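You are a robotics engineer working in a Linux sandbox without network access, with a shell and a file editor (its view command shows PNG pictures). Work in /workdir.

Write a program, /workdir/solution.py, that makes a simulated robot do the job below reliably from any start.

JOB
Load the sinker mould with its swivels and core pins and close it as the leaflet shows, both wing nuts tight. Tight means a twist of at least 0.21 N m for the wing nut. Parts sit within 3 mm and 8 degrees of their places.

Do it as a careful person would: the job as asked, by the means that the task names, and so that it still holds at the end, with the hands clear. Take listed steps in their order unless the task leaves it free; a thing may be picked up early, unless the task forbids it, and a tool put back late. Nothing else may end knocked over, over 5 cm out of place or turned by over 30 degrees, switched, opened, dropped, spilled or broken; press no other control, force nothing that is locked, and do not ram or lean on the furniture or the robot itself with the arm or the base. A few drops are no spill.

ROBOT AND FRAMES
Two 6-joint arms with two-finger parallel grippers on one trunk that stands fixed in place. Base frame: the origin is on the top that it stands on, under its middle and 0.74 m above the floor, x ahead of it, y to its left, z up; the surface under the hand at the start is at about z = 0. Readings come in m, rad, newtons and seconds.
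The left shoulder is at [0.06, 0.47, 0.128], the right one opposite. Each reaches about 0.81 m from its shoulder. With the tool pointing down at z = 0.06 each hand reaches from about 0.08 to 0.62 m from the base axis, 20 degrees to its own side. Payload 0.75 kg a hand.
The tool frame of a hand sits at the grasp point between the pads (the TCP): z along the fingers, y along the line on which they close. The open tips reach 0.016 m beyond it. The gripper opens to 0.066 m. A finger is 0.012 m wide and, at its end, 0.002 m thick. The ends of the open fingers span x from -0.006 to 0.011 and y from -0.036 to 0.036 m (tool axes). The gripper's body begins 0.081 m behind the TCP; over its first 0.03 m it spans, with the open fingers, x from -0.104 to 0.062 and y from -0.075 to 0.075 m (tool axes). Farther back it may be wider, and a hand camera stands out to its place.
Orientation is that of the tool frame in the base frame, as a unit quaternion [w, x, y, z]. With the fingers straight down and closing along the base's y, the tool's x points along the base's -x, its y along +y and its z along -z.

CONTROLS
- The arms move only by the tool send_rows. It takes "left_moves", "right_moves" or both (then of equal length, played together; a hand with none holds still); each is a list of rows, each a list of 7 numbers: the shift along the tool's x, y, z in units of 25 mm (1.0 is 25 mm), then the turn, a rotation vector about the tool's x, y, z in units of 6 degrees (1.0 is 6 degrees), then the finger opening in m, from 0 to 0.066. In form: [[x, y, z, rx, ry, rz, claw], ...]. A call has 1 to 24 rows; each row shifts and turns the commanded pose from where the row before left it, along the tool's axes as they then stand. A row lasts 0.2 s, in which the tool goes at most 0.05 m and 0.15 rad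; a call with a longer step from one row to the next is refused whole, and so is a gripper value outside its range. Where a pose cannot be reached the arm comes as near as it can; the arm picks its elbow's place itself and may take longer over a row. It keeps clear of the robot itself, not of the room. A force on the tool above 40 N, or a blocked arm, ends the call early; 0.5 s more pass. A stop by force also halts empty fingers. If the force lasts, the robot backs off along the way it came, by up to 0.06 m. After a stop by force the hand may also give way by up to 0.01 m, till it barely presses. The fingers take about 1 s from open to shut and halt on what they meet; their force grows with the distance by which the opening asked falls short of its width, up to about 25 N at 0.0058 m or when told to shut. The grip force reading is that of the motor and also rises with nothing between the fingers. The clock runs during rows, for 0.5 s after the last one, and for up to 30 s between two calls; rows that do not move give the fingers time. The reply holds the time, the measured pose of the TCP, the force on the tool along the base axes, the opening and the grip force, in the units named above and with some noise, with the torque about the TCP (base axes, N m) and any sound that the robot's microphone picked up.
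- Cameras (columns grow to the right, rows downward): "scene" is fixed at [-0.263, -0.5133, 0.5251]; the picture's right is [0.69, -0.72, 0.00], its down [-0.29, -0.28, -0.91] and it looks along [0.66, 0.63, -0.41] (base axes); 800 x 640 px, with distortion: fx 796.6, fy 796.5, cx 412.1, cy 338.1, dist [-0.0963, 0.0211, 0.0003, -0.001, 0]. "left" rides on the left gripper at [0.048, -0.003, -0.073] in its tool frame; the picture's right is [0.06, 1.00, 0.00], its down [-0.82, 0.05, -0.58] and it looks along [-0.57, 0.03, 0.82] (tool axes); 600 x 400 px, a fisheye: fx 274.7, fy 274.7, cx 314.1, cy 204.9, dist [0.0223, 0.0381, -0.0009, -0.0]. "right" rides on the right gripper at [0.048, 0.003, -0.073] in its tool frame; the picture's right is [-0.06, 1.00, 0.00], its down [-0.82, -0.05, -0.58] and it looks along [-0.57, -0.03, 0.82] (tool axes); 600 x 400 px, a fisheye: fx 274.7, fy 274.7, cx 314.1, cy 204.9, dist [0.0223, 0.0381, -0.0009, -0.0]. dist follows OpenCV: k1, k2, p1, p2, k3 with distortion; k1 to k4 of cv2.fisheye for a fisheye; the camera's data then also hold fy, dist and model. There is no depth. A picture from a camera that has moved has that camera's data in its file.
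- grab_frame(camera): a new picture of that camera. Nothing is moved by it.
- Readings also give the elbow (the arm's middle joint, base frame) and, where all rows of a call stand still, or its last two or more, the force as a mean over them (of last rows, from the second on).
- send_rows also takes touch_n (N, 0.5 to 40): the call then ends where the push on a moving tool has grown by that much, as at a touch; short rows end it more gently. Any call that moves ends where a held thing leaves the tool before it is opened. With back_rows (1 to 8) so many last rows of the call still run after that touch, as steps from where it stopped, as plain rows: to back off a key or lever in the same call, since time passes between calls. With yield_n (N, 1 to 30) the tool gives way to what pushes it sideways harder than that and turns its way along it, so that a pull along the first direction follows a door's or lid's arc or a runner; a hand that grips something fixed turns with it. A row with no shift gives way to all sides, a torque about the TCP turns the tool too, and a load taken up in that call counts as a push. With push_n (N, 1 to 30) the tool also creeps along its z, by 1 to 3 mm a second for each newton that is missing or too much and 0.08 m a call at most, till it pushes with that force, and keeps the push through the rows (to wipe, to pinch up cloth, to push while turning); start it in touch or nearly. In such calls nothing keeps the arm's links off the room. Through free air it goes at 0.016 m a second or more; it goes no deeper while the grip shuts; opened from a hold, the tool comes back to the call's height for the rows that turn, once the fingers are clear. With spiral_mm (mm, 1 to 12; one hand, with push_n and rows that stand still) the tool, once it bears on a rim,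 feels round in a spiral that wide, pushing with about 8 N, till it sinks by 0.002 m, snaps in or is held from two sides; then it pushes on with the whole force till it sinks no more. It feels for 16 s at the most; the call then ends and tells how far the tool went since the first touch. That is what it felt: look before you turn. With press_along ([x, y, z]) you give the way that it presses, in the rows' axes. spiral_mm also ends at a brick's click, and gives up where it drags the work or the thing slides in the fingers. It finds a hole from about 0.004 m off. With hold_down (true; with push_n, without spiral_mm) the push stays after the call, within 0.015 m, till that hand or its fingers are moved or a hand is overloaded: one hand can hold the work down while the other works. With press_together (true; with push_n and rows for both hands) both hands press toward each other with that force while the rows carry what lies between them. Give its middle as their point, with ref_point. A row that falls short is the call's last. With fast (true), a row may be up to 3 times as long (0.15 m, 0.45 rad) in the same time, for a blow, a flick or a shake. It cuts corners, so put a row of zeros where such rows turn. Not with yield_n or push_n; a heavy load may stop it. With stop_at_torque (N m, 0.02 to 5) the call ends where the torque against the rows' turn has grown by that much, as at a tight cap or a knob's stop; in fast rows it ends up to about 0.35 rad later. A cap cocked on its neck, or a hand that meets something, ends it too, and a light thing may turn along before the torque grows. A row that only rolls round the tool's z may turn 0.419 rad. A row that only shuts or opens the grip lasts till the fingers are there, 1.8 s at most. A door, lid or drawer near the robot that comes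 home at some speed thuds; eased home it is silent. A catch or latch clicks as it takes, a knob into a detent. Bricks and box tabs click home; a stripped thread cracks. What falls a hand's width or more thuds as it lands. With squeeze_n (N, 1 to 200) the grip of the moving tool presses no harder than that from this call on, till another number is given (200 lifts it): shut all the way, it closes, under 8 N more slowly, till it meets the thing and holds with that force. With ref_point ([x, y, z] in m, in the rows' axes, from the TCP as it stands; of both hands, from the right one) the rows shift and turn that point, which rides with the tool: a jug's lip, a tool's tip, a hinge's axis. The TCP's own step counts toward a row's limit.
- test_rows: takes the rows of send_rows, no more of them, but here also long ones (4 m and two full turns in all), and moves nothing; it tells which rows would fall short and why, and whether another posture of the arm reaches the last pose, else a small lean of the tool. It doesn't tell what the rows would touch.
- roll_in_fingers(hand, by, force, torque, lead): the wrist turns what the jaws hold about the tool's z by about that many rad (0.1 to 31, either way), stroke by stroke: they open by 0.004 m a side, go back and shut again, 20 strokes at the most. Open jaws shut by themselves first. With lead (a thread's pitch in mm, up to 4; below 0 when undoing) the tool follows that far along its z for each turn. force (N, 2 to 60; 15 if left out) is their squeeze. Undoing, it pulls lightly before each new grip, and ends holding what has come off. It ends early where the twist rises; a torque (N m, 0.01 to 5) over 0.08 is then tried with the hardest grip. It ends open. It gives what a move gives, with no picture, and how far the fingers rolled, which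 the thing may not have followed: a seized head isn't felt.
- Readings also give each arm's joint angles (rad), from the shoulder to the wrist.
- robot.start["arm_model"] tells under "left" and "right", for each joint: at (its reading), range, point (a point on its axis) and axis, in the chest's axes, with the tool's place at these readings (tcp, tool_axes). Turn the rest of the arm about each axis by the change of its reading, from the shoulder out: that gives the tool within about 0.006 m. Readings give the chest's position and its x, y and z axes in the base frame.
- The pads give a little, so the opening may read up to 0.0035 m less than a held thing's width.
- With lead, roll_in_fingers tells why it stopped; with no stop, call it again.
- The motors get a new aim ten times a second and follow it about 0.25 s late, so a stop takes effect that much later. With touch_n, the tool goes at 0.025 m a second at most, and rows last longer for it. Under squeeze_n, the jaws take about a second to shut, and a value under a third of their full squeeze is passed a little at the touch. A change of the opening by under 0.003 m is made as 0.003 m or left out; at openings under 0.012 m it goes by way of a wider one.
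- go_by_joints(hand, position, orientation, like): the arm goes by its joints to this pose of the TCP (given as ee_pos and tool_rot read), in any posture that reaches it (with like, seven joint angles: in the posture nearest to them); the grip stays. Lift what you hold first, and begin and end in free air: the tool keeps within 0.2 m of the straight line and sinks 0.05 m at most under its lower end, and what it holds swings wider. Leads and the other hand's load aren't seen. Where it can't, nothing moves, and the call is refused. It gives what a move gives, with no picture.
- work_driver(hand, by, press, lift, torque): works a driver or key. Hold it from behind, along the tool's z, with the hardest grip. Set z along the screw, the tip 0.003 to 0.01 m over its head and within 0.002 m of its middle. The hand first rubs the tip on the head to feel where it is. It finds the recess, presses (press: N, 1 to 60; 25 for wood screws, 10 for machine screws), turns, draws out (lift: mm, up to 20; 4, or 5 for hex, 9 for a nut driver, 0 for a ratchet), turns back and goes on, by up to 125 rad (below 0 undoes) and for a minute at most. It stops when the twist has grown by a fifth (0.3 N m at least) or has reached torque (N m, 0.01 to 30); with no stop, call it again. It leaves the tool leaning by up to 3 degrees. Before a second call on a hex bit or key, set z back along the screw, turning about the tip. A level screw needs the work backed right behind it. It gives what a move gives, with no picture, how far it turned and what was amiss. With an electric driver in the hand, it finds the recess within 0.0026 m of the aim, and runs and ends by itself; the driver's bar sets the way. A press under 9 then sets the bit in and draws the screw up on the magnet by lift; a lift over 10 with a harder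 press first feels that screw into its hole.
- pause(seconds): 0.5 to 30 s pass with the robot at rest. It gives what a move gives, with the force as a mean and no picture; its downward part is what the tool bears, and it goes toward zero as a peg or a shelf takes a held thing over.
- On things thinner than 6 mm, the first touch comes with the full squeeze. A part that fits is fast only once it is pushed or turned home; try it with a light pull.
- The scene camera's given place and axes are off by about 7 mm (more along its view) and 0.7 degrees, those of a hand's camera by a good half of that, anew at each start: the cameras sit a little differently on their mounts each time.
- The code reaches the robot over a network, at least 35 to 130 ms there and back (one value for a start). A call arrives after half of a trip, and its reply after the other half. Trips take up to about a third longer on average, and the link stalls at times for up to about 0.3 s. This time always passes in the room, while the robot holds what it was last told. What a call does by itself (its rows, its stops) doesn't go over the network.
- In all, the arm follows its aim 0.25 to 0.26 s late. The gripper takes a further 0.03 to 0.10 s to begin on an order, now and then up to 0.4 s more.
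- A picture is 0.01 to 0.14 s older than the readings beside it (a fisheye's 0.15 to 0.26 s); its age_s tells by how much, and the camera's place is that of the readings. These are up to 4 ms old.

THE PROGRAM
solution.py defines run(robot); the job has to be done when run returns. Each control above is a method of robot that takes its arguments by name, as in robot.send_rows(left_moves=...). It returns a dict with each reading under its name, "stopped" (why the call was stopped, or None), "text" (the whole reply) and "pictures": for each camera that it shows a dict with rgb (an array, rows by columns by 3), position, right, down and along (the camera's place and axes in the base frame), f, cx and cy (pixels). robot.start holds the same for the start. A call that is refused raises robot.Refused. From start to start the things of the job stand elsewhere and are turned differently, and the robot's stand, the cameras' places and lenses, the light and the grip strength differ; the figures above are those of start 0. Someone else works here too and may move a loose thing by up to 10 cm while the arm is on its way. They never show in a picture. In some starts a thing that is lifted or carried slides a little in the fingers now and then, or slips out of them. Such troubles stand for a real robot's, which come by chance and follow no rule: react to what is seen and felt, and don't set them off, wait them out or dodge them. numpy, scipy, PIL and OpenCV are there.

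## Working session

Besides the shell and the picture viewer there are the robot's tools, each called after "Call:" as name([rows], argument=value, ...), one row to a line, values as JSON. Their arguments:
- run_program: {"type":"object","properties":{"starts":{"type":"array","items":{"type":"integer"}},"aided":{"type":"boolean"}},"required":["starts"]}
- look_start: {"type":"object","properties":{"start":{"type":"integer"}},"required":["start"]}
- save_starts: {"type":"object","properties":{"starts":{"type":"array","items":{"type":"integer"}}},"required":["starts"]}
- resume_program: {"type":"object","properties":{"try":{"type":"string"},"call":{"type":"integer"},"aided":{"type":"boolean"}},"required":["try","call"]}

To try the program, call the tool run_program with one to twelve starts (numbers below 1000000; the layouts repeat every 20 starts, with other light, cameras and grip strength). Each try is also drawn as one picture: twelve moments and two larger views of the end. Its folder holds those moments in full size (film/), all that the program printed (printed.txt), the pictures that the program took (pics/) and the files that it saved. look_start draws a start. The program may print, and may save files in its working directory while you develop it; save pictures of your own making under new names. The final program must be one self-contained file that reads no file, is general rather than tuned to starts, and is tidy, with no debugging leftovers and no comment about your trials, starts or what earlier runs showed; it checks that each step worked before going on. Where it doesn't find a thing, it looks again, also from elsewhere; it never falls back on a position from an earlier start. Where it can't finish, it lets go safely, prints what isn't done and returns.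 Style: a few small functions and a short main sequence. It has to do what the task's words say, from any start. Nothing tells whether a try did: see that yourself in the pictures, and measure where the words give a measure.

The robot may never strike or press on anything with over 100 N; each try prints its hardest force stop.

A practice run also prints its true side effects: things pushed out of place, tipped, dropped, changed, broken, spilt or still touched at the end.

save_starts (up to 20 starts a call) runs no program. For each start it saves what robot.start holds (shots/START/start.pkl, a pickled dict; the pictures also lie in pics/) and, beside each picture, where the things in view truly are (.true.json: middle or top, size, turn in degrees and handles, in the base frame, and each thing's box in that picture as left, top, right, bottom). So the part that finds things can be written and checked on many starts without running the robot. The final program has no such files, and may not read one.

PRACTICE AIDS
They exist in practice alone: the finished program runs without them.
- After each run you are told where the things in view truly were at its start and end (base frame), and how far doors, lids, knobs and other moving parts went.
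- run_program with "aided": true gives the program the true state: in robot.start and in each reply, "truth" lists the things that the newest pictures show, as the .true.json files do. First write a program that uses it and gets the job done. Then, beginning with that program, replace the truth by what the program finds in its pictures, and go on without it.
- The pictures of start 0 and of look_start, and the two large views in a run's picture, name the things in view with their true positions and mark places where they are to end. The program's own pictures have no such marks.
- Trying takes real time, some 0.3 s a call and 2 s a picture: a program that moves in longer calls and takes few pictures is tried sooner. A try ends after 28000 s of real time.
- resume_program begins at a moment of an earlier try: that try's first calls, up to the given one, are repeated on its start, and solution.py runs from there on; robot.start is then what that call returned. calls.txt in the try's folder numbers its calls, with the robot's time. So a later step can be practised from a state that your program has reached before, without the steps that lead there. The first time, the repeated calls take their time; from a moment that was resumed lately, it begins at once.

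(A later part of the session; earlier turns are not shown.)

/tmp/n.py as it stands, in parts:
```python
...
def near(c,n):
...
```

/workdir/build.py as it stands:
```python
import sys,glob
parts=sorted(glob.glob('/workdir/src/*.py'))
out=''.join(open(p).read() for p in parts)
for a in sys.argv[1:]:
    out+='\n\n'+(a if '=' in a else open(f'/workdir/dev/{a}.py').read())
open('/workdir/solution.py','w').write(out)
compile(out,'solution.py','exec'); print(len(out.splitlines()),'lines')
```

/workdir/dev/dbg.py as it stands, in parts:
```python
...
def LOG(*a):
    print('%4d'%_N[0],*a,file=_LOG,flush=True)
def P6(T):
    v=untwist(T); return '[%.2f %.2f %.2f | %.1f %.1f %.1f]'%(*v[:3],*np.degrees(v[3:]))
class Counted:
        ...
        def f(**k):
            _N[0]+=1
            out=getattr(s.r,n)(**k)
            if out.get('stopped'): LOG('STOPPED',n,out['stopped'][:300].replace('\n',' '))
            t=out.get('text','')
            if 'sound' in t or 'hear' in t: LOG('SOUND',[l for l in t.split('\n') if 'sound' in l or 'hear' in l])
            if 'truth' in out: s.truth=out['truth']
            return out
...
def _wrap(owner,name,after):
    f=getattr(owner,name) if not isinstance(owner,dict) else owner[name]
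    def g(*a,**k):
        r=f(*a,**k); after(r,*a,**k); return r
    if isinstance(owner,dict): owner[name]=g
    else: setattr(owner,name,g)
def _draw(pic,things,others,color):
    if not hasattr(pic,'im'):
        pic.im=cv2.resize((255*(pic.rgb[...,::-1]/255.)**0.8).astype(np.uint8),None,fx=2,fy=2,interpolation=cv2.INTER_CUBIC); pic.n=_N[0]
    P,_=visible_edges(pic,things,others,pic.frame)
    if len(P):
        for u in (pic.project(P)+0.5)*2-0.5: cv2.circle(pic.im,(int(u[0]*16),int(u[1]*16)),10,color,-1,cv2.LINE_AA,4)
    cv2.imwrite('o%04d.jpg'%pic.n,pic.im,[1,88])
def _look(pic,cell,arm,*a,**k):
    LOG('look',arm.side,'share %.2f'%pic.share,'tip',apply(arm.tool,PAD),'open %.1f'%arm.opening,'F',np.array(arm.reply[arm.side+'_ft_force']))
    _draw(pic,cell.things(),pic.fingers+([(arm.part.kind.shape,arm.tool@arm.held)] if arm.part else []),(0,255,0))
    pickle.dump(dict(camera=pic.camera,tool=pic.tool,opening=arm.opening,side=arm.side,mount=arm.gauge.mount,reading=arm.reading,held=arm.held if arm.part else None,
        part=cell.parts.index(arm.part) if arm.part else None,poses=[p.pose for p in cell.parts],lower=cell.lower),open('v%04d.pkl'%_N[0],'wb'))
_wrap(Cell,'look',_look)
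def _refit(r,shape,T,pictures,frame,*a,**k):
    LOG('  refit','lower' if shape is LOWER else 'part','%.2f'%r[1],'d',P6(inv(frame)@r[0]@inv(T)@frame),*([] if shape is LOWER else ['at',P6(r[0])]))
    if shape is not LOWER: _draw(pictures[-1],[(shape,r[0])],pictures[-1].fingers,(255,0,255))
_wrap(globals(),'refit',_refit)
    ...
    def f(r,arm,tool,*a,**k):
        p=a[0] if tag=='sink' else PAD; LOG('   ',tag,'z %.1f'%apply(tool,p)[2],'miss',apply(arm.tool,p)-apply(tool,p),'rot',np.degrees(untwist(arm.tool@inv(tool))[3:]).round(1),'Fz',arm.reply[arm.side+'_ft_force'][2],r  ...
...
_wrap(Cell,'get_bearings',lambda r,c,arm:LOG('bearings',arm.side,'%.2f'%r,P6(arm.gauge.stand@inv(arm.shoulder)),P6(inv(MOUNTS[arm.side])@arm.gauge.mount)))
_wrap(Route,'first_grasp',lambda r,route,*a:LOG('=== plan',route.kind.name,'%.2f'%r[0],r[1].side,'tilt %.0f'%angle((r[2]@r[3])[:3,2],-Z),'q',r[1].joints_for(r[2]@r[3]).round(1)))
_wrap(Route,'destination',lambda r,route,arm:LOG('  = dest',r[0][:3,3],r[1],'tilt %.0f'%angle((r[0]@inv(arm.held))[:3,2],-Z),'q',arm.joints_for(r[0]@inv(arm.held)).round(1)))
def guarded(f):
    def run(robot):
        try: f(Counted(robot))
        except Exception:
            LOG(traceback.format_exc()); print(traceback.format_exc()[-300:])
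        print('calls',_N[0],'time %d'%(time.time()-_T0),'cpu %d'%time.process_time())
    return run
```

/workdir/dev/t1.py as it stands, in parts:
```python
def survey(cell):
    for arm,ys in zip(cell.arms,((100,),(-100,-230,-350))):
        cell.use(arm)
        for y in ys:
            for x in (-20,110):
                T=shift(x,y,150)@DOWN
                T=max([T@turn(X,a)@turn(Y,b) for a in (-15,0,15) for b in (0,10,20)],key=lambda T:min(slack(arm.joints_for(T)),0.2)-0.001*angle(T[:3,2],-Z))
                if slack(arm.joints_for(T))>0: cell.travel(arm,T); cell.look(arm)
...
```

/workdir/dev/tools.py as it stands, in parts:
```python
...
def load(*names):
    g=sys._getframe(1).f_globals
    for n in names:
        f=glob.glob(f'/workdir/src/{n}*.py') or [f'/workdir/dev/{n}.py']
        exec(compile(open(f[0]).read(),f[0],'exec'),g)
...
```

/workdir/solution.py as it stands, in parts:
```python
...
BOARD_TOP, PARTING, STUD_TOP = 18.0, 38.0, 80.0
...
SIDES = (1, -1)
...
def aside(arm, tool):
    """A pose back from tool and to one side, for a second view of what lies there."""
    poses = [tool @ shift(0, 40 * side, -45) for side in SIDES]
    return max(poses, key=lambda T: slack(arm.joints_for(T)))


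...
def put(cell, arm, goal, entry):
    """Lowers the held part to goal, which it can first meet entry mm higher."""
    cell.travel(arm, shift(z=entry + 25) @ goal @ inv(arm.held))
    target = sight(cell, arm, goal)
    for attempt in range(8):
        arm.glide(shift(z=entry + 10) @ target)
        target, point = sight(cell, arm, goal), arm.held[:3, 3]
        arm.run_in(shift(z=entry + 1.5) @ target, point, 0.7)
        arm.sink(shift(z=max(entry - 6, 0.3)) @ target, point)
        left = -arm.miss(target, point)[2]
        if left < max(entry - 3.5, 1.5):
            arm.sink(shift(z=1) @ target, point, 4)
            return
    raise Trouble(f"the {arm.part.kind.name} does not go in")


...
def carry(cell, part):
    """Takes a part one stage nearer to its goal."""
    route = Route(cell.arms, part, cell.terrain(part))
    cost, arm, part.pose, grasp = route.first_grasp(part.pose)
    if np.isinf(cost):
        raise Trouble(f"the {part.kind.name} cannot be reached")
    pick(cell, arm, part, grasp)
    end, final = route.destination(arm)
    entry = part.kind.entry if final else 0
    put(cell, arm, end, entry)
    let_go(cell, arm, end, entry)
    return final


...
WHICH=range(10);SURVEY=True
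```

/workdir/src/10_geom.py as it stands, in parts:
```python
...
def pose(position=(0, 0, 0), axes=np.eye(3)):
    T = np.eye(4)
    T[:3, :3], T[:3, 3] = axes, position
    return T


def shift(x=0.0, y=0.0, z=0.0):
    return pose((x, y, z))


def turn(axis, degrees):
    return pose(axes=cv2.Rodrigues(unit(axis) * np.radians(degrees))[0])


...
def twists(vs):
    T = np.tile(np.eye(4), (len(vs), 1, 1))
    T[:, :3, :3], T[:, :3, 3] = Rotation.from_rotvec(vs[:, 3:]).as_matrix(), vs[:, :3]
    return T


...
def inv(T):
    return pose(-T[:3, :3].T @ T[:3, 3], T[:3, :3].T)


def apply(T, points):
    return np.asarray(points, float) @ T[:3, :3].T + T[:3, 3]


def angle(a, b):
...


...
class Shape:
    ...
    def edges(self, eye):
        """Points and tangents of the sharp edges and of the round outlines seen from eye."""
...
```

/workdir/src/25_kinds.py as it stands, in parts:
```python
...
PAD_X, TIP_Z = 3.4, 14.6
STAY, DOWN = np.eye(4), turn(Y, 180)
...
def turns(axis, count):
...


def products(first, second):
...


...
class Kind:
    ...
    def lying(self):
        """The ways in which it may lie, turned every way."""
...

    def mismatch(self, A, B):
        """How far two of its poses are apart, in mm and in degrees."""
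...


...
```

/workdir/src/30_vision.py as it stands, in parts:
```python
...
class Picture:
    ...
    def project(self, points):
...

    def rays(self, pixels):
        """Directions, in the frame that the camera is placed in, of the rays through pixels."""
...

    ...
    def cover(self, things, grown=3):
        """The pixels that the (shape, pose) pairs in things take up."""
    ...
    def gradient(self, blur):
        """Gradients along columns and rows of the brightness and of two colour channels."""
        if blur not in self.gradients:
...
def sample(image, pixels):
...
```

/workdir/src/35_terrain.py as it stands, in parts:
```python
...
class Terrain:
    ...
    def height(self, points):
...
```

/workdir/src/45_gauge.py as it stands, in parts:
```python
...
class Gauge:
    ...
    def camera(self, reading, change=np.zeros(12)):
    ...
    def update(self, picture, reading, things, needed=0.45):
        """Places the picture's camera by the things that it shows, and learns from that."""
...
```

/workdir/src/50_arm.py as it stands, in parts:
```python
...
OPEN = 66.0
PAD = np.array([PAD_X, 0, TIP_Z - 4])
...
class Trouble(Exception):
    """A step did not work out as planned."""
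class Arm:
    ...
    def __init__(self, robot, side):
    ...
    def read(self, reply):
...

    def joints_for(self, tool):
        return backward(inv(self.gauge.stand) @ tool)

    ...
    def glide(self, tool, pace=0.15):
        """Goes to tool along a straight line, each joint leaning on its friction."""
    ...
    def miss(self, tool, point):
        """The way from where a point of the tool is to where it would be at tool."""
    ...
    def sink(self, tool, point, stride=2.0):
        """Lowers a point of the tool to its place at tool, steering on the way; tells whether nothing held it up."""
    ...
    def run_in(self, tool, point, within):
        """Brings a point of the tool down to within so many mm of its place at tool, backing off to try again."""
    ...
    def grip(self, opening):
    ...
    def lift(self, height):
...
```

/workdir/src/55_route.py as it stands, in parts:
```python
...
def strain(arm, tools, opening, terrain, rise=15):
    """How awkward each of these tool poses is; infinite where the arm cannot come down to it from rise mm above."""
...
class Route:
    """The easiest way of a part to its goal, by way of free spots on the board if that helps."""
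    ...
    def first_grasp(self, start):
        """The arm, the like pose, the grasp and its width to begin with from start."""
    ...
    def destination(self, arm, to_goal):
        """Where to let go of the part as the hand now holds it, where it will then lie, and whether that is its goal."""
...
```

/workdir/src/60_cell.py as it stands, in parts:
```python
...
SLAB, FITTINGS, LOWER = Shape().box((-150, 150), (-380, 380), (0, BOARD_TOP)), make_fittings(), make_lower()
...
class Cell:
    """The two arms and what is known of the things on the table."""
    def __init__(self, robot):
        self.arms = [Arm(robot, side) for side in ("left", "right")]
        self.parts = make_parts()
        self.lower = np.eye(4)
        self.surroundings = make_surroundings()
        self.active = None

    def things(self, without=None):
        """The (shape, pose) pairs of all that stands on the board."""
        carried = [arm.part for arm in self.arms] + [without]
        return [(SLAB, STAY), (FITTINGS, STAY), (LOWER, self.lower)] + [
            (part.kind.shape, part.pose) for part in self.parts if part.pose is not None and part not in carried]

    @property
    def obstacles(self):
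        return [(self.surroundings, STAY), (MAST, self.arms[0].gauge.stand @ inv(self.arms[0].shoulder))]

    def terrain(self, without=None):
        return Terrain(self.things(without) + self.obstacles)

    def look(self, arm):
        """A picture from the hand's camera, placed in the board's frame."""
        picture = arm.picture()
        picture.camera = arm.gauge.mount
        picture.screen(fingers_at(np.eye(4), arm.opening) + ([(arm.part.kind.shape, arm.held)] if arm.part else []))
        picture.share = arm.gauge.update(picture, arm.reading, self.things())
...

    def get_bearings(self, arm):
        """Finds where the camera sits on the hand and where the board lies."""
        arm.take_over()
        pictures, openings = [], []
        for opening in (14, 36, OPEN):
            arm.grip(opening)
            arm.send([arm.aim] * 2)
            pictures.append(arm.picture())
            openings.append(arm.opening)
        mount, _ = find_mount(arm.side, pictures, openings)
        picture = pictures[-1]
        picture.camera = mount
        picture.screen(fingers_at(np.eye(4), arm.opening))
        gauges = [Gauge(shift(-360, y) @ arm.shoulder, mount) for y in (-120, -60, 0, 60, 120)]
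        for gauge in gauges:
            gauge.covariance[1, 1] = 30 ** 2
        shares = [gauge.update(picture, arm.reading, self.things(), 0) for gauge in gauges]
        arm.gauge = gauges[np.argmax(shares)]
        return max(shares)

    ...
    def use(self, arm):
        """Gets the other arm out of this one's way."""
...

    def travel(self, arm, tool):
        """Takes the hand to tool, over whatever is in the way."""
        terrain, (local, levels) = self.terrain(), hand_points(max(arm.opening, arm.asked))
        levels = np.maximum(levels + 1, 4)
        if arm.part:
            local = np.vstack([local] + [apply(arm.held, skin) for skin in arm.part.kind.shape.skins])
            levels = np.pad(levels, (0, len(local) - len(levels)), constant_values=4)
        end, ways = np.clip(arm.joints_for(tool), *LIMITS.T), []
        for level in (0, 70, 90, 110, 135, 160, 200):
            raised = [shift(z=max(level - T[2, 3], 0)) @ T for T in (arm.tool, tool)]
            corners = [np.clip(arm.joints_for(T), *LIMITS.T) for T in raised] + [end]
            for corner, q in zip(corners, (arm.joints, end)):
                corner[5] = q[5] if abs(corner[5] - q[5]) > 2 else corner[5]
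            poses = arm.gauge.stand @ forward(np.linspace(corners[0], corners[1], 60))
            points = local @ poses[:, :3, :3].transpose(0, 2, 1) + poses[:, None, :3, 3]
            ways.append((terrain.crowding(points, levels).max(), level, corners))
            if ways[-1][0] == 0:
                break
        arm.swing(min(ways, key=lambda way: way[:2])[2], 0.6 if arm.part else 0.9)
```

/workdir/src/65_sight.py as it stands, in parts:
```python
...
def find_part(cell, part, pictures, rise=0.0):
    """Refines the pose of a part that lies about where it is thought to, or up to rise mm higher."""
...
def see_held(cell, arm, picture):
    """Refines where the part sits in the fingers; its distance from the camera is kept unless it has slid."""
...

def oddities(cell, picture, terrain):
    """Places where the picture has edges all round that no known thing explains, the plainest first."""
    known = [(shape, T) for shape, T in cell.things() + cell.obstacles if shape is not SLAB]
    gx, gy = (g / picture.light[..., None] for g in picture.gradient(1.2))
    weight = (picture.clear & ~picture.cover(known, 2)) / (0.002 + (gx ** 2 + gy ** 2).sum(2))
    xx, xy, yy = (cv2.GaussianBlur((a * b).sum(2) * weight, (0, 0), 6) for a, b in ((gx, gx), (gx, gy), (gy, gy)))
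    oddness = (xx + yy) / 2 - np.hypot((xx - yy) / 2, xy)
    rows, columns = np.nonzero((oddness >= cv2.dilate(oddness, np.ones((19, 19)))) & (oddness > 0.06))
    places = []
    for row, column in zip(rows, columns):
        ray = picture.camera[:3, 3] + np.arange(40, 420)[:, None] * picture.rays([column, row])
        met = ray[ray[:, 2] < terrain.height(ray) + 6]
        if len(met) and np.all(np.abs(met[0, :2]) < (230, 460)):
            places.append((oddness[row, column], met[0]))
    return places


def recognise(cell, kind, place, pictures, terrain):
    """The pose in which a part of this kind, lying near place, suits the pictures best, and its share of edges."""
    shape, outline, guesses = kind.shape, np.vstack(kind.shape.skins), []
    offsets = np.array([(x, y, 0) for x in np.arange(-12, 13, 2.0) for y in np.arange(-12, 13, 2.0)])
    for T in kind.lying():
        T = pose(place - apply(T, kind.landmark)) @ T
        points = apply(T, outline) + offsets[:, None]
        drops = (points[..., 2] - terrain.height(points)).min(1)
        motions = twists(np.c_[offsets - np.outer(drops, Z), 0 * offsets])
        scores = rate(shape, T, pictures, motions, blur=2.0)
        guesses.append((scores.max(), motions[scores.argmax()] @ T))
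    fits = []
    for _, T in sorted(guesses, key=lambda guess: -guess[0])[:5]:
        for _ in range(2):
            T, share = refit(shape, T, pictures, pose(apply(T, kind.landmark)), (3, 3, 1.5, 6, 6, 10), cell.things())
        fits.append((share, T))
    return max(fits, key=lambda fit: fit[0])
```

```bash
cd /workdir && python3 - <<'EOF'
def sub(p,a,b):
    s=open(p).read(); assert a in s,(p,a); open(p,'w').write(s.replace(a,b))
p='src/60_cell.py'
sub(p,"        self.lower = np.eye(4)\n","")
sub(p,"(LOWER, self.lower)","(LOWER, STAY)")
sub(p,'''    def get_bearings(self, arm):''','''    def inspect(self, place, distance, count=1):
        """Pictures of a place, taken with the fingertips so far from it, each from another side."""
        terrain, turned = self.terrain(), products(turns(Z, 12), [turn(Y, -a) for a in (0, 15, 30)])
        centred = pose(place) @ np.array(turned) @ DOWN @ shift(0, 0, -distance - TIP_Z)
        tools = np.array([centred @ shift(y=y) for y in ((0,) if count == 1 else (-25, 25))])
        costs = [strain(arm, tools, OPEN, terrain, 0).sum(0) + 0.5 * (arm is not self.active)
                 + 0.2 * (1 + centred[:, 0, 0]) for arm in self.arms]
        a, k = np.unravel_index(np.argmin(costs), np.shape(costs))
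        arm, pictures = self.arms[a], []
        for tool in tools[:, k] if np.isfinite(costs[a][k]) else []:
            self.use(arm)
            self.travel(arm, tool, OPEN)
            pictures.append(self.look(arm))
        return pictures

    def get_bearings(self, arm):''')
sub(p,'''    def travel(self, arm, tool):
        """Takes the hand to tool, over whatever is in the way."""
''','''    def travel(self, arm, tool, opening=None):
        """Takes the hand to tool, over whatever is in the way, and sets the fingers as it goes."""
        arm.asked = arm.asked if opening is None else opening
''')
EOF
cat > src/67_search.py <<'EOF'


STATIONS = [(x, y) for k, y in enumerate((-340, -140, 60, 260)) for x in (-90, 30, 150)[::(-1) ** k]]
TUMBLED = twists(np.c_[np.zeros((1500, 3)), Rotation.random(1500, random_state=0).as_rotvec()])


def showing(pictures, place):
    """The two nearest of the pictures that show a place."""
    some = [p for p in pictures if sample(cv2.erode(p.clear, np.ones((11, 11))), p.project(place[None]))[0]]
    return sorted(some, key=lambda p: np.linalg.norm(p.camera[:3, 3] - place))[:2]


def identify(cell, parts, place, terrain, tumbled):
    """Takes a close look at a place, and gives what lies there to one of the missing parts, if it is one."""
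    pictures, kinds = cell.inspect(place, 45, 2), {part.kind: part for part in parts if part.pose is None}
    finds = [(*recognise(cell, kind, place, pictures, terrain, TUMBLED if tumbled else kind.lying()), part)
             for kind, part in kinds.items() if pictures]
    share, T, part = max(finds, key=lambda find: find[0], default=(0, None, None))
    if share > 0.6:
        part.pose = T


def search(cell, parts, near=None):
    """Finds the parts whose places are not known: first near one place, then all over the table, twice."""
    rounds = [[(x + d, y + d, BOARD_TOP) for x, y in STATIONS] for d in (0, -40)]
    if near is not None:
        rounds.insert(0, [(near[0] + x, near[1] + y, BOARD_TOP) for x, y in ((-45, -45), (45, 45))])
    for stations in rounds:
        pictures = [picture for station in stations for picture in cell.inspect(station, 130)]
        terrain = cell.terrain()
        places = oddities(cell, pictures, terrain)
        for tumbled, some in ((False, places[:25]), (True, places[:8])):
            for place in some:
                kinds = {part.kind for part in parts if part.pose is None}
                known = [apply(part.pose, part.kind.landmark) for part in cell.parts if part.pose is not None]
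                if np.linalg.norm(known - place, axis=1).min() < 12:
                    continue
                if tumbled or any(recognise(cell, kind, place, showing(pictures, place), terrain, kind.lying())[0] > 0.52
                                  for kind in kinds):
                    identify(cell, parts, place, terrain, tumbled)
                if all(part.pose is not None for part in parts):
                    return
    raise Trouble(f"a {next(part for part in parts if part.pose is None).kind.name} is not to be seen")
EOF
python3 - <<'EOF'
p='/workdir/src/65_sight.py'; s=open(p).read()
i=s.index('def oddities'); j=s.index('def recognise')
s=s[:i]+'''def oddness(cell, picture):
    """For each pixel, how much the edges round it run all ways without a known thing to explain them."""
    gx, gy = (g / picture.light[..., None] for g in picture.gradient(1.2))
    things = cell.things()
    weight = (picture.clear & ~picture.cover(things[3:] + cell.obstacles, 2)) / (0.002 + (gx ** 2 + gy ** 2).sum(2))
    weight *= 1 - 0.5 * picture.cover(things[1:3], 2)
    xx, xy, yy = (cv2.GaussianBlur((a * b).sum(2) * weight, (0, 0), 6) for a, b in ((gx, gx), (gx, gy), (gy, gy)))
    return (xx + yy) / 2 - np.hypot((xx - yy) / 2, xy)


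def oddities(cell, pictures, terrain):
    """The places where the pictures show something unknown, the plainest first."""
    spots, places = [], []
    for picture in pictures:
        odd = oddness(cell, picture)
        for row, column in zip(*np.nonzero((odd >= cv2.dilate(odd, np.ones((19, 19)))) & (odd > 0.08))):
            ray = picture.camera[:3, 3] + np.arange(40, 400)[:, None] * picture.rays([column, row])
            met = ray[ray[:, 2] < terrain.height(ray) + 6]
            if len(met) and np.all(np.abs(met[0, :2]) < (240, 460)):
                spots.append((odd[row, column], met[0]))
    for _, place in sorted(spots, key=lambda spot: -spot[0]):
        if all(np.linalg.norm(place - other) > 14 for other in places):
            places.append(place)
    return places


'''+s[j:]
s=s.replace('''def recognise(cell, kind, place, pictures, terrain):
    """The pose in which a part of this kind, lying near place, suits the pictures best, and its share of edges."""''','''def recognise(cell, kind, place, pictures, terrain, attitudes):
    """The share of edges and the pose with which a part of this kind near place suits the pictures best."""''')
s=s.replace("for T in kind.lying():","for T in attitudes:")
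open(p,'w').write(s)
EOF
cat > src/70_moves.py <<'EOF'


# --------------------------------------------------------------------- moves

SEEN = 0.4      # the share of a part's edges that shows it to be there


def aside(cell, arm, tool, opening):
    """A pose back from tool and to one side, for a second view of what lies there."""
    poses = np.array([tool @ shift(x, 40 * side, -50) for x in (0, -15, 15) for side in SIDES])
    return poses[np.argmin(strain(arm, poses, opening, cell.terrain(), 0))]


def lose(part):
    part.last_seen, part.pose = part.pose[:3, 3], None
    raise Trouble(f"the {part.kind.name} is not where it was")


def pick(cell, arm, part, grasp, width):
    cell.use(arm)
    cell.travel(arm, aside(cell, arm, part.pose @ grasp, width + 9), width + 9)
    pictures = [cell.look(arm)]
    if find_part(cell, part, pictures) < SEEN:
        lose(part)
    arm.glide(shift(z=35) @ part.pose @ grasp, 0.4)
    arm.glide(shift(z=20) @ part.pose @ grasp)
    pictures.append(cell.look(arm))
    if find_part(cell, part, pictures) < SEEN:
        lose(part)
    arm.run_in(shift(z=4) @ part.pose @ grasp, PAD, 1.5)
    arm.sink(shift(z=0.3) @ part.pose @ grasp, PAD)
    arm.grip(0)
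    if not max(width - 6, 1) < arm.opening < width + 2:
        raise Trouble(f"the {part.kind.name} is not in the fingers")
    held = inv(arm.tool) @ part.pose
    arm.part, arm.held, arm.span = part, shift(y=-apply(held, apply(grasp, PAD))[1]) @ held, arm.opening
    arm.lift(30)
    check_hold(cell, arm)


def check_hold(cell, arm):
    if not arm.holds:
        raise Trouble(f"the {arm.part.kind.name} has slipped out of the fingers")
    see_held(cell, arm, cell.look(arm))


def lower(arm, goal, entry):
    """Lowers the held part to goal, which it can first meet entry mm higher; gives by how much it stays above."""
    target = goal @ inv(arm.held)
    bottom = apply(goal, np.vstack(arm.part.kind.shape.skins))[:, 2].min()
    point = apply(inv(target), np.r_[goal[:2, 3], bottom])
    arm.run_in(shift(z=entry + 1.5) @ target, point, 0.7)
    arm.sink(shift(z=max(entry - 6, 0.3)) @ target, point)
    if entry > 6 and -arm.miss(target, point)[2] < entry - 3.5:
        arm.sink(shift(z=1) @ target, point, 4)
    return -arm.miss(target, point)[2]


def put(cell, arm, goal, entry, within):
    """Brings the held part to within so many mm above goal, trying a little to each side if it is held up."""
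    cell.travel(arm, shift(z=entry + 25) @ goal @ inv(arm.held))
    check_hold(cell, arm)
    for nudge in ((0, 0), (0, 0), (0.8, 0), (-0.8, 0), (0, 0.8), (0, -0.8), (1.6, 0), (-1.6, 0)):
        arm.glide(shift(z=entry + 13) @ goal @ inv(arm.held))
        check_hold(cell, arm)
        if lower(arm, pose(arm.tool[:3, :2] @ nudge * (1, 1, 0)) @ goal, entry) < within:
            return
    raise Trouble(f"the {arm.part.kind.name} does not go in")


def let_go(cell, arm, rest, rise):
    """Opens the fingers and looks where the part has come to lie."""
    part, arm.part.pose = arm.part, rest
    arm.grip(arm.span + 8.5)
    arm.part, tool = None, arm.tool
    arm.lift(25 + rise / 2)
    pictures = [cell.look(arm)]
    arm.glide(shift(z=10) @ aside(cell, arm, tool, arm.opening), 0.4)
    pictures.append(cell.look(arm))
    if find_part(cell, part, pictures, rise) < SEEN:
        lose(part)


def is_seated(part):
    distance, degrees = part.kind.mismatch(part.pose, part.goal)
    return distance < 2.3 and degrees < 6


def carry(cell, part):
    """Takes a part one stage nearer to its goal."""
    route, kind = Route(cell.arms, part, cell.terrain(part)), part.kind
    arm, part.pose, grasp, width = route.first_grasp(part.pose)
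    pick(cell, arm, part, grasp, width)
    end, rest, final = route.destination(arm, True)
    if final:
        put(cell, arm, end, kind.entry, np.clip(kind.entry - 6, 1.5, 8))
        let_go(cell, arm, rest, 8 if kind.entry > 6 else 0)
        part.fitted = is_seated(part)
    else:
        put(cell, arm, end, 0, np.inf)
        let_go(cell, arm, rest, 0)
    if part.fitted:
        part.pose = pose(np.r_[part.pose[:2, 3], part.goal[2, 3]])


def recover(cell):
    """Gets the working hand free and empty after a trouble."""
    arm = cell.active
    part = arm.part
    if part and arm.holds:
        arm.lift(max(100 - apply(arm.tool, PAD)[2], 10))
        check_hold(cell, arm)
        end, rest, _ = Route(cell.arms, part, cell.terrain(part)).destination(arm, False)
        put(cell, arm, end, 0, np.inf)
        let_go(cell, arm, rest, 0)
    else:
        if part:
            part.last_seen, part.pose, arm.part = apply(arm.tool, PAD), None, None
        arm.grip(max(arm.opening + 8, arm.asked))
        arm.lift(30)


def fit(cell, part):
    """Gets one part into its place, making good what goes wrong on the way."""
    troubles = []
    for _ in range(14):
        try:
            if troubles and troubles[-1]:
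                recover(cell)
            if part.pose is None:
                search(cell, [part], part.last_seen)
            troubles.append(None)
            carry(cell, part)
        except Trouble as trouble:
            troubles.append(trouble)
        if part.fitted:
            return
    raise Trouble(next((t for t in troubles[::-1] if t), f"the {part.kind.name} does not stay in its place"))
EOF
python3 - <<'EOF'
def sub(p,a,b):
    s=open(p).read(); assert a in s,(p,a); open(p,'w').write(s.replace(a,b))
sub('/workdir/src/50_arm.py','''    def joints_for(self, tool):''','''    @property
    def holds(self):
        return self.part is not None and self.opening > max(self.span - 5, self.span / 2)

    def joints_for(self, tool):''')
p='/workdir/dev/dbg.py'; s=open(p).read()
s=s.replace(",lower=cell.lower","").replace("_N=[0]","_N=[0]; _DRAW=[True]")
i=s.index("_wrap(Route,'first_grasp'"); j=s.index('def guarded')
s=s[:i]+'''_wrap(Route,'first_grasp',lambda r,route,*a:LOG('=== plan',route.kind.name,r[0].side,'w %.0f'%r[3],'tilt %.0f'%angle((r[1]@r[2])[:3,2],-Z),'q',r[0].joints_for(r[1]@r[2]).round(1)))
_wrap(Route,'destination',lambda r,route,arm,*a:LOG('  = dest',r[0][:3,3],r[2],'part tilt %.0f'%angle(r[0][:3,2],Z),'tilt %.0f'%angle((r[0]@inv(arm.held))[:3,2],-Z),'q',arm.joints_for(r[0]@inv(arm.held)).round(1)))
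_wrap(globals(),'lower',lambda r,arm,goal,entry:LOG('  PECK',arm.part.kind.name,'entry',entry,'left %.1f'%r))
_wrap(globals(),'is_seated',lambda r,part:LOG('SEATED' if r else 'NOTSEATED',part.kind.name,part.pose[:3,3]-part.goal[:3,3],'%.1f deg'%part.kind.mismatch(part.pose,part.goal)[1]))
_rec=recognise
def recognise(cell,kind,place,pictures,terrain,att):
    _DRAW[0]=False; r=_rec(cell,kind,place,pictures,terrain,att); _DRAW[0]=True
    LOG(' recog',kind.name,place.round(),len(pictures),len(att),'%.2f'%r[0],r[1][:3,3].round(1),'tilt %.0f'%angle(r[1][:3,2],Z))
    if r[0]>0.5 and pictures: _draw(pictures[-1],[(kind.shape,r[1])],pictures[-1].fingers,(255,0,255))
    return r
_ti=Trouble.__init__
def _tinit(s,*a): _ti(s,*a); LOG('TROUBLE',*a)
Trouble.__init__=_tinit
def save_state(cell,tag=''):
    def arm(a): return dict(gauge=a.gauge.__dict__,aim=a.aim,asked=a.asked,held=a.held,span=a.span,part=cell.parts.index(a.part) if a.part else None,reading=a.reading,opening=a.opening,shoulder=a.shoulder,side=a.side)
    pickle.dump(dict(arms=[arm(a) for a in cell.arms],active=cell.arms.index(cell.active),parts=[(p.pose,p.fitted,p.last_seen) for p in cell.parts]),open('s%04d.pkl'%_N[0],'wb')); LOG('STATE',tag)
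def load_state(robot,f):
    d=pickle.load(open(f,'rb')); _N[0]=int(f[-8:-4]); old=robot.start
    robot.start=pickle.load(open('/workdir/shots/1/start.pkl','rb')); cell=Cell(robot); robot.start=old
    for p,(T,ok,l) in zip(cell.parts,d['parts']): p.pose,p.fitted,p.last_seen=T,ok,l
    for a,s in zip(cell.arms,d['arms']):
        a.gauge.__dict__.update(s.pop('gauge')); a.__dict__.update(s); a.part=None if s['part'] is None else cell.parts[s['part']]
    cell.active=cell.arms[d['active']]; return cell
'''+s[j:s.index('def survey')]
s=s.replace('''    LOG('  refit','lower' if shape is LOWER else 'part','%.2f'%r[1],'d',P6(inv(frame)@r[0]@inv(T)@frame),*([] if shape is LOWER else ['at',P6(r[0])]))
    if shape is not LOWER: _draw(''','''    if not _DRAW[0]: return
    LOG('  refit','%.2f'%r[1],'d',P6(inv(frame)@r[0]@inv(T)@frame),'at',r[0][:3,3],'tilt %.1f %.1f'%(angle(r[0][:3,2],Z),90-angle(r[0][:3,0],Z)))
    _draw(''')
open(p,'w').write(s)
EOF
cat > dev/t2.py <<'EOF'
@guarded
def run(robot):
    cell=Cell(robot)
    for a in cell.arms: cell.get_bearings(a)
    search(cell,cell.parts[10:]); save_state(cell,'found')
    for i in WHICH:
        fit(cell,cell.parts[i]); save_state(cell,i)
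EOF
python3 build.py dbg t2 "WHICH=range(12)"
```

```text
1500 linesTraceback (most recent call last):
  File "<stdin>", line 34, in <module>
ValueError: substring not found
```

Call:
run_program(starts=[2,6,13,0])

```text
start 2: the program ran to its end; ended at 40 s after 23 calls; force stops 0; side effects: none; picture: runs/021_start2/film.png
truly, at the start (base frame, m): locating dowel middle [0.445, 0.34, 0.035], turned -90.0 degrees; locating dowel middle [0.445, 0.3, 0.035], turned -90.0 degrees; barrel swivel middle [0.275, 0.265, 0.03], turned -90.0 degrees; barrel swivel middle [0.275, 0.22, 0.03], turned -90.0 degrees; barrel swivel middle [0.275, 0.175, 0.03], turned -90.0 degrees; core pin middle [0.289, -0.155, 0.031], turned -90.0 degrees; core pin middle [0.289, -0.2, 0.031], turned -90.0 degrees; core pin middle [0.289, -0.245, 0.031], turned -90.0 degrees; upper mould half middle [0.37, 0.265, 0.047], turned -90.0 degrees; sprue plate middle [0.455, -0.245, 0.03], turned -90.0 degrees; spacer collar middle [0.472, 0.055, 0.023], turned -69.0 degrees; spacer collar middle [0.502, 0.021, 0.023], turned -114.0 degrees; wing nut middle [0.356, -0.386, 0.009], turned -165.0 degrees; wing nut middle [0.416, -0.266, 0.023], turned -88.0 degrees; lower mould half middle [0.393, 0.01, 0.049], turned -90.0 degrees; mould project board middle [0.36, 0.01, 0.017], turned -90.0 degrees
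truly, at the end (base frame, m): locating dowel middle [0.445, 0.34, 0.035], turned -90.0 degrees; locating dowel middle [0.445, 0.3, 0.035], turned -90.0 degrees; barrel swivel middle [0.275, 0.265, 0.03], turned -90.0 degrees; barrel swivel middle [0.275, 0.22, 0.03], turned -90.0 degrees; barrel swivel middle [0.275, 0.175, 0.03], turned -90.0 degrees; core pin middle [0.289, -0.155, 0.031], turned -90.0 degrees; core pin middle [0.289, -0.2, 0.031], turned -90.0 degrees; core pin middle [0.289, -0.245, 0.031], turned -90.0 degrees; upper mould half middle [0.37, 0.265, 0.047], turned -90.0 degrees; sprue plate middle [0.455, -0.245, 0.03], turned -90.0 degrees; spacer collar middle [0.472, 0.055, 0.023], turned -69.0 degrees; spacer collar middle [0.502, 0.021, 0.023], turned -114.0 degrees; wing nut middle [0.356, -0.386, 0.009], turned -165.0 degrees; wing nut middle [0.416, -0.266, 0.023], turned -88.0 degrees; blue fishing t-shirt middle [0.405, -0.509, 0.035], its own corners (two of the hem, then the upper outer ends) [[0.41, -0.428, 0.002], [0.428, -0.504, 0.001], [0.307, -0.525, 0.001], [0.478, -0.448, 0.003]], the middle of its top edge [0.352, -0.601, 0.002], 17% lying open; mould project board middle [0.36, 0.01, 0.017], turned -90.0 degrees
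rt=cell.parts.index(arm.part) if arm.part else None,poses=[p.pose for p in cell.parts],lower=cell.lower),open('v%04d.pkl'%_N[0],'wb'))
                                                                                                   ^^^^^^^^^^
AttributeError: 'Cell' object has no attribute 'lower'

calls 23 time 51 cpu 16

start 6: the program ran to its end; ended at 38 s after 23 calls; force stops 0; side effects: none; picture: runs/021_start6/film.png
truly, at the start (base frame, m): locating dowel middle [0.445, 0.34, 0.035], turned -90.0 degrees; locating dowel middle [0.445, 0.3, 0.035], turned -90.0 degrees; barrel swivel middle [0.275, 0.265, 0.03], turned -90.0 degrees; barrel swivel middle [0.275, 0.22, 0.03], turned -90.0 degrees; barrel swivel middle [0.275, 0.175, 0.03], turned -90.0 degrees; core pin middle [0.289, -0.155, 0.031], turned -90.0 degrees; core pin middle [0.289, -0.2, 0.031], turned -90.0 degrees; core pin middle [0.289, -0.245, 0.031], turned -90.0 degrees; upper mould half middle [0.37, 0.265, 0.047], turned -90.0 degrees; sprue plate middle [0.455, -0.245, 0.03], turned -90.0 degrees; spacer collar middle [0.316, 0.001, 0.023], turned 21.0 degrees; spacer collar middle [0.506, 0.036, 0.023], turned 89.0 degrees; wing nut middle [0.425, -0.385, 0.01], turned 44.0 degrees; wing nut middle [0.325, -0.296, 0.023], turned 148.0 degrees; lower mould half middle [0.393, 0.01, 0.049], turned -90.0 degrees; mould project board middle [0.36, 0.01, 0.017], turned -90.0 degrees
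truly, at the end (base frame, m): locating dowel middle [0.445, 0.34, 0.035], turned -90.0 degrees; locating dowel middle [0.445, 0.3, 0.035], turned -90.0 degrees; barrel swivel middle [0.275, 0.265, 0.03], turned -90.0 degrees; barrel swivel middle [0.275, 0.22, 0.03], turned -90.0 degrees; barrel swivel middle [0.275, 0.175, 0.03], turned -90.0 degrees; core pin middle [0.289, -0.155, 0.031], turned -90.0 degrees; core pin middle [0.289, -0.2, 0.031], turned -90.0 degrees; core pin middle [0.289, -0.245, 0.031], turned -90.0 degrees; upper mould half middle [0.37, 0.265, 0.047], turned -90.0 degrees; sprue plate middle [0.455, -0.245, 0.03], turned -90.0 degrees; spacer collar middle [0.316, 0.001, 0.023], turned 21.0 degrees; spacer collar middle [0.506, 0.036, 0.023], turned 89.0 degrees; wing nut middle [0.425, -0.385, 0.01], turned 44.0 degrees; wing nut middle [0.325, -0.296, 0.023], turned 148.0 degrees; blue fishing t-shirt middle [0.405, -0.509, 0.035], its own corners (two of the hem, then the upper outer ends) [[0.41, -0.428, 0.002], [0.428, -0.504, 0.001], [0.307, -0.525, 0.001], [0.478, -0.448, 0.003]], the middle of its top edge [0.352, -0.601, 0.002], 17% lying open; mould project board middle [0.36, 0.01, 0.017], turned -90.0 degrees
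rt=cell.parts.index(arm.part) if arm.part else None,poses=[p.pose for p in cell.parts],lower=cell.lower),open('v%04d.pkl'%_N[0],'wb'))
                                                                                                   ^^^^^^^^^^
AttributeError: 'Cell' object has no attribute 'lower'

calls 23 time 49 cpu 16

start 13: the program ran to its end; ended at 35 s after 23 calls; force stops 0; side effects: none; picture: runs/021_start13/film.png
truly, at the start (base frame, m): locating dowel middle [0.445, 0.24, 0.035], turned -90.0 degrees; locating dowel middle [0.445, 0.2, 0.035], turned -90.0 degrees; barrel swivel middle [0.275, 0.165, 0.03], turned -90.0 degrees; barrel swivel middle [0.275, 0.12, 0.03], turned -90.0 degrees; barrel swivel middle [0.275, 0.075, 0.03], turned -90.0 degrees; core pin middle [0.289, -0.255, 0.031], turned -90.0 degrees; core pin middle [0.289, -0.3, 0.031], turned -90.0 degrees; core pin middle [0.289, -0.345, 0.031], turned -90.0 degrees; upper mould half middle [0.37, 0.165, 0.047], turned -90.0 degrees; sprue plate middle [0.455, -0.345, 0.03], turned -90.0 degrees; spacer collar middle [0.469, -0.208, 0.023], turned -155.0 degrees; spacer collar middle [0.382, -0.24, 0.023], turned -78.0 degrees; wing nut middle [0.36, -0.406, 0.023], turned -4.0 degrees; wing nut middle [0.312, -0.397, 0.023], turned 101.0 degrees; lower mould half middle [0.393, -0.09, 0.049], turned -90.0 degrees; mould project board middle [0.36, -0.09, 0.017], turned -90.0 degrees
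truly, at the end (base frame, m): locating dowel middle [0.445, 0.24, 0.035], turned -90.0 degrees; locating dowel middle [0.445, 0.2, 0.035], turned -90.0 degrees; barrel swivel middle [0.275, 0.165, 0.03], turned -90.0 degrees; barrel swivel middle [0.275, 0.12, 0.03], turned -90.0 degrees; barrel swivel middle [0.275, 0.075, 0.03], turned -90.0 degrees; core pin middle [0.289, -0.255, 0.031], turned -90.0 degrees; core pin middle [0.289, -0.3, 0.031], turned -90.0 degrees; core pin middle [0.289, -0.345, 0.031], turned -90.0 degrees; upper mould half middle [0.37, 0.165, 0.047], turned -90.0 degrees; sprue plate middle [0.455, -0.345, 0.03], turned -90.0 degrees; spacer collar middle [0.469, -0.208, 0.023], turned -155.0 degrees; spacer collar middle [0.382, -0.24, 0.023], turned -78.0 degrees; wing nut middle [0.36, -0.406, 0.023], turned -4.0 degrees; wing nut middle [0.312, -0.397, 0.023], turned 101.0 degrees; blue fishing t-shirt middle [0.405, -0.609, 0.035], its own corners (two of the hem, then the upper outer ends) [[0.41, -0.528, 0.002], [0.428, -0.604, 0.001], [0.307, -0.625, 0.001], [0.478, -0.548, 0.003]], the middle of its top edge [0.352, -0.701, 0.002], 17% lying open; mould project board middle [0.36, -0.09, 0.017], turned -90.0 degrees
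rt=cell.parts.index(arm.part) if arm.part else None,poses=[p.pose for p in cell.parts],lower=cell.lower),open('v%04d.pkl'%_N[0],'wb'))
                                                                                                   ^^^^^^^^^^
AttributeError: 'Cell' object has no attribute 'lower'

calls 23 time 43 cpu 11

start 0: the program ran to its end; ended at 33 s after 23 calls; force stops 0; side effects: none; picture: runs/021_start0/film.png
truly, at the start (base frame, m): locating dowel middle [0.445, 0.44, 0.035], turned -90.0 degrees; locating dowel middle [0.445, 0.4, 0.035], turned -90.0 degrees; barrel swivel middle [0.275, 0.365, 0.03], turned -90.0 degrees; barrel swivel middle [0.275, 0.32, 0.03], turned -90.0 degrees; barrel swivel middle [0.275, 0.275, 0.03], turned -90.0 degrees; core pin middle [0.289, -0.055, 0.031], turned -90.0 degrees; core pin middle [0.289, -0.1, 0.031], turned -90.0 degrees; core pin middle [0.289, -0.145, 0.031], turned -90.0 degrees; upper mould half middle [0.37, 0.365, 0.047], turned -90.0 degrees; sprue plate middle [0.455, -0.145, 0.03], turned -90.0 degrees; spacer collar middle [0.416, -0.062, 0.023], turned 28.0 degrees; spacer collar middle [0.468, 0.18, 0.023], turned -33.0 degrees; wing nut middle [0.4, -0.227, 0.023], turned -109.0 degrees; wing nut middle [0.351, -0.23, 0.023], turned 161.0 degrees; lower mould half middle [0.393, 0.11, 0.049], turned -90.0 degrees; mould project board middle [0.36, 0.11, 0.017], turned -90.0 degrees
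truly, at the end (base frame, m): locating dowel middle [0.445, 0.44, 0.035], turned -90.0 degrees; locating dowel middle [0.445, 0.4, 0.035], turned -90.0 degrees; barrel swivel middle [0.275, 0.365, 0.03], turned -90.0 degrees; barrel swivel middle [0.275, 0.32, 0.03], turned -90.0 degrees; barrel swivel middle [0.275, 0.275, 0.03], turned -90.0 degrees; core pin middle [0.289, -0.055, 0.031], turned -90.0 degrees; core pin middle [0.289, -0.1, 0.031], turned -90.0 degrees; core pin middle [0.289, -0.145, 0.031], turned -90.0 degrees; upper mould half middle [0.37, 0.365, 0.047], turned -90.0 degrees; sprue plate middle [0.455, -0.145, 0.03], turned -90.0 degrees; spacer collar middle [0.416, -0.062, 0.023], turned 28.0 degrees; spacer collar middle [0.468, 0.18, 0.023], turned -33.0 degrees; wing nut middle [0.4, -0.227, 0.023], turned -109.0 degrees; wing nut middle [0.351, -0.23, 0.023], turned 161.0 degrees; blue fishing t-shirt middle [0.405, -0.409, 0.035], its own corners (two of the hem, then the upper outer ends) [[0.41, -0.328, 0.002], [0.428, -0.404, 0.001], [0.307, -0.425, 0.001], [0.478, -0.348, 0.003]], the middle of its top edge [0.353, -0.501, 0.002], 17% lying open; mould project board middle [0.36, 0.11, 0.017], turned -90.0 degrees
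rt=cell.parts.index(arm.part) if arm.part else None,poses=[p.pose for p in cell.parts],lower=cell.lower),open('v%04d.pkl'%_N[0],'wb'))
                                                                                                   ^^^^^^^^^^
AttributeError: 'Cell' object has no attribute 'lower'

calls 23 time 43 cpu 13
```

```bash
cd /workdir && rm -rf runs/021_* && python3 - <<'EOF'
p='/workdir/dev/dbg.py'; s=open(p).read()
s=s.replace(",lower=cell.lower","").replace("_N=[0]","_N=[0]; _DRAW=[True]")
i=s.index("_wrap(Route,'first_grasp'"); j=s.index('def guarded')
s=s[:i]+'''_wrap(Route,'first_grasp',lambda r,route,*a:LOG('=== plan',route.kind.name,r[0].side,'w %.0f'%r[3],'tilt %.0f'%angle((r[1]@r[2])[:3,2],-Z),'q',r[0].joints_for(r[1]@r[2]).round(1)))
_wrap(Route,'destination',lambda r,route,arm,*a:LOG('  = dest',r[0][:3,3],r[2],'part tilt %.0f'%angle(r[0][:3,2],Z),'tilt %.0f'%angle((r[0]@inv(arm.held))[:3,2],-Z),'q',arm.joints_for(r[0]@inv(arm.held)).round(1)))
_wrap(globals(),'lower',lambda r,arm,goal,entry:LOG('  PECK',arm.part.kind.name,'entry',entry,'left %.1f'%r))
_wrap(globals(),'is_seated',lambda r,part:LOG('SEATED' if r else 'NOTSEATED',part.kind.name,part.pose[:3,3]-part.goal[:3,3],'%.1f deg'%part.kind.mismatch(part.pose,part.goal)[1]))
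_rec=recognise
def recognise(cell,kind,place,pictures,terrain,att):
    _DRAW[0]=False; r=_rec(cell,kind,place,pictures,terrain,att); _DRAW[0]=True
    LOG(' recog',kind.name,place.round(),len(pictures),len(att),'%.2f'%r[0],r[1][:3,3].round(1),'tilt %.0f'%angle(r[1][:3,2],Z))
    if r[0]>0.5 and pictures: _draw(pictures[-1],[(kind.shape,r[1])],pictures[-1].fingers,(255,0,255))
    return r
def _tinit(s,*a): Exception.__init__(s,*a); LOG('TROUBLE',*a)
Trouble.__init__=_tinit
def save_state(cell,tag=''):
    def arm(a): return dict(gauge=a.gauge.__dict__,aim=a.aim,asked=a.asked,held=a.held,span=a.span,part=cell.parts.index(a.part) if a.part else None,reading=a.reading,opening=a.opening,shoulder=a.shoulder,side=a.side)
    pickle.dump(dict(arms=[arm(a) for a in cell.arms],active=cell.arms.index(cell.active),parts=[(p.pose,p.fitted,p.last_seen) for p in cell.parts]),open('s%04d.pkl'%_N[0],'wb')); LOG('STATE',tag)
def load_state(robot,f):
    d=pickle.load(open(f,'rb')); _N[0]=int(f[-8:-4]); old=robot.start
    robot.start=pickle.load(open('/workdir/shots/1/start.pkl','rb')); cell=Cell(robot); robot.start=old
    for p,(T,ok,l) in zip(cell.parts,d['parts']): p.pose,p.fitted,p.last_seen=T,ok,l
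    for a,s in zip(cell.arms,d['arms']):
        a.gauge.__dict__.update(s.pop('gauge')); a.__dict__.update(s); a.part=None if s['part'] is None else cell.parts[s['part']]
    cell.active=cell.arms[d['active']]; return cell
'''+s[j:]
i=s.index("    LOG('  refit'"); j=s.index("_draw(pictures[-1],[(shape")
s=s[:i]+'''    if not _DRAW[0]: return
    LOG('  refit','%.2f'%r[1],'d',P6(inv(frame)@r[0]@inv(T)@frame),'at',r[0][:3,3],'tilt %.1f %.1f'%(angle(r[0][:3,2],Z),90-angle(r[0][:3,0],Z)))
    '''+s[j:]
open(p,'w').write(s)
EOF
grep -n "def holds" src/50_arm.py; python3 build.py dbg t2 "WHICH=range(12)" && cat > dev/smoke.py <<'EOF'
# offline smoke test: a kinematic robot that shows stored pictures; only catches crashes
import sys,os,pickle,numpy as np
os.makedirs('/tmp/smoke',exist_ok=True); os.chdir('/tmp/smoke')
g={}; exec(compile(open('/workdir/solution.py').read(),'solution.py','exec'),g)
import ast,builtins
tree=ast.parse(open('/workdir/solution.py').read())
names={n.id for n in ast.walk(tree) if isinstance(n,ast.Name) and isinstance(n.ctx,ast.Load)}
bound={n.id for n in ast.walk(tree) if isinstance(n,ast.Name) and not isinstance(n.ctx,ast.Load)}|{a.arg for a in ast.walk(tree) if isinstance(a,ast.arg)}|{n.name for n in ast.walk(tree) if isinstance(n,(ast.FunctionDef,ast.ExceptHandler))}
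print('undefined:',names-bound-set(g)-set(dir(builtins)))
attrs={n.attr for n in ast.walk(tree) if isinstance(n,ast.Attribute) and isinstance(n.value,ast.Name) and n.value.id in('self','cell','arm','part','kind','route','terrain','picture') and isinstance(n.ctx,ast.Load)}
known={n.attr for n in ast.walk(tree) if isinstance(n,ast.Attribute) and not isinstance(n.ctx,ast.Load)}|bound
print('unknown attrs:',attrs-known)
defs={n.name for n in ast.walk(tree) if isinstance(n,ast.FunctionDef)}|{n.id for s in tree.body if isinstance(s,ast.Assign) for n in ast.walk(s) if isinstance(n,ast.Name) and isinstance(n.ctx,ast.Store)}
print('unused:',{d for d in defs-names-{n.attr for n in ast.walk(tree) if isinstance(n,ast.Attribute)} if not d.startswith('__')})
EOF
python3 dev/smoke.py
```

```text
42:    def holds(self):
1521 lines
undefined: set()
unknown attrs: set()
unused: {'jacobian', '_PICS', 'on_level', 'load_state'}
```

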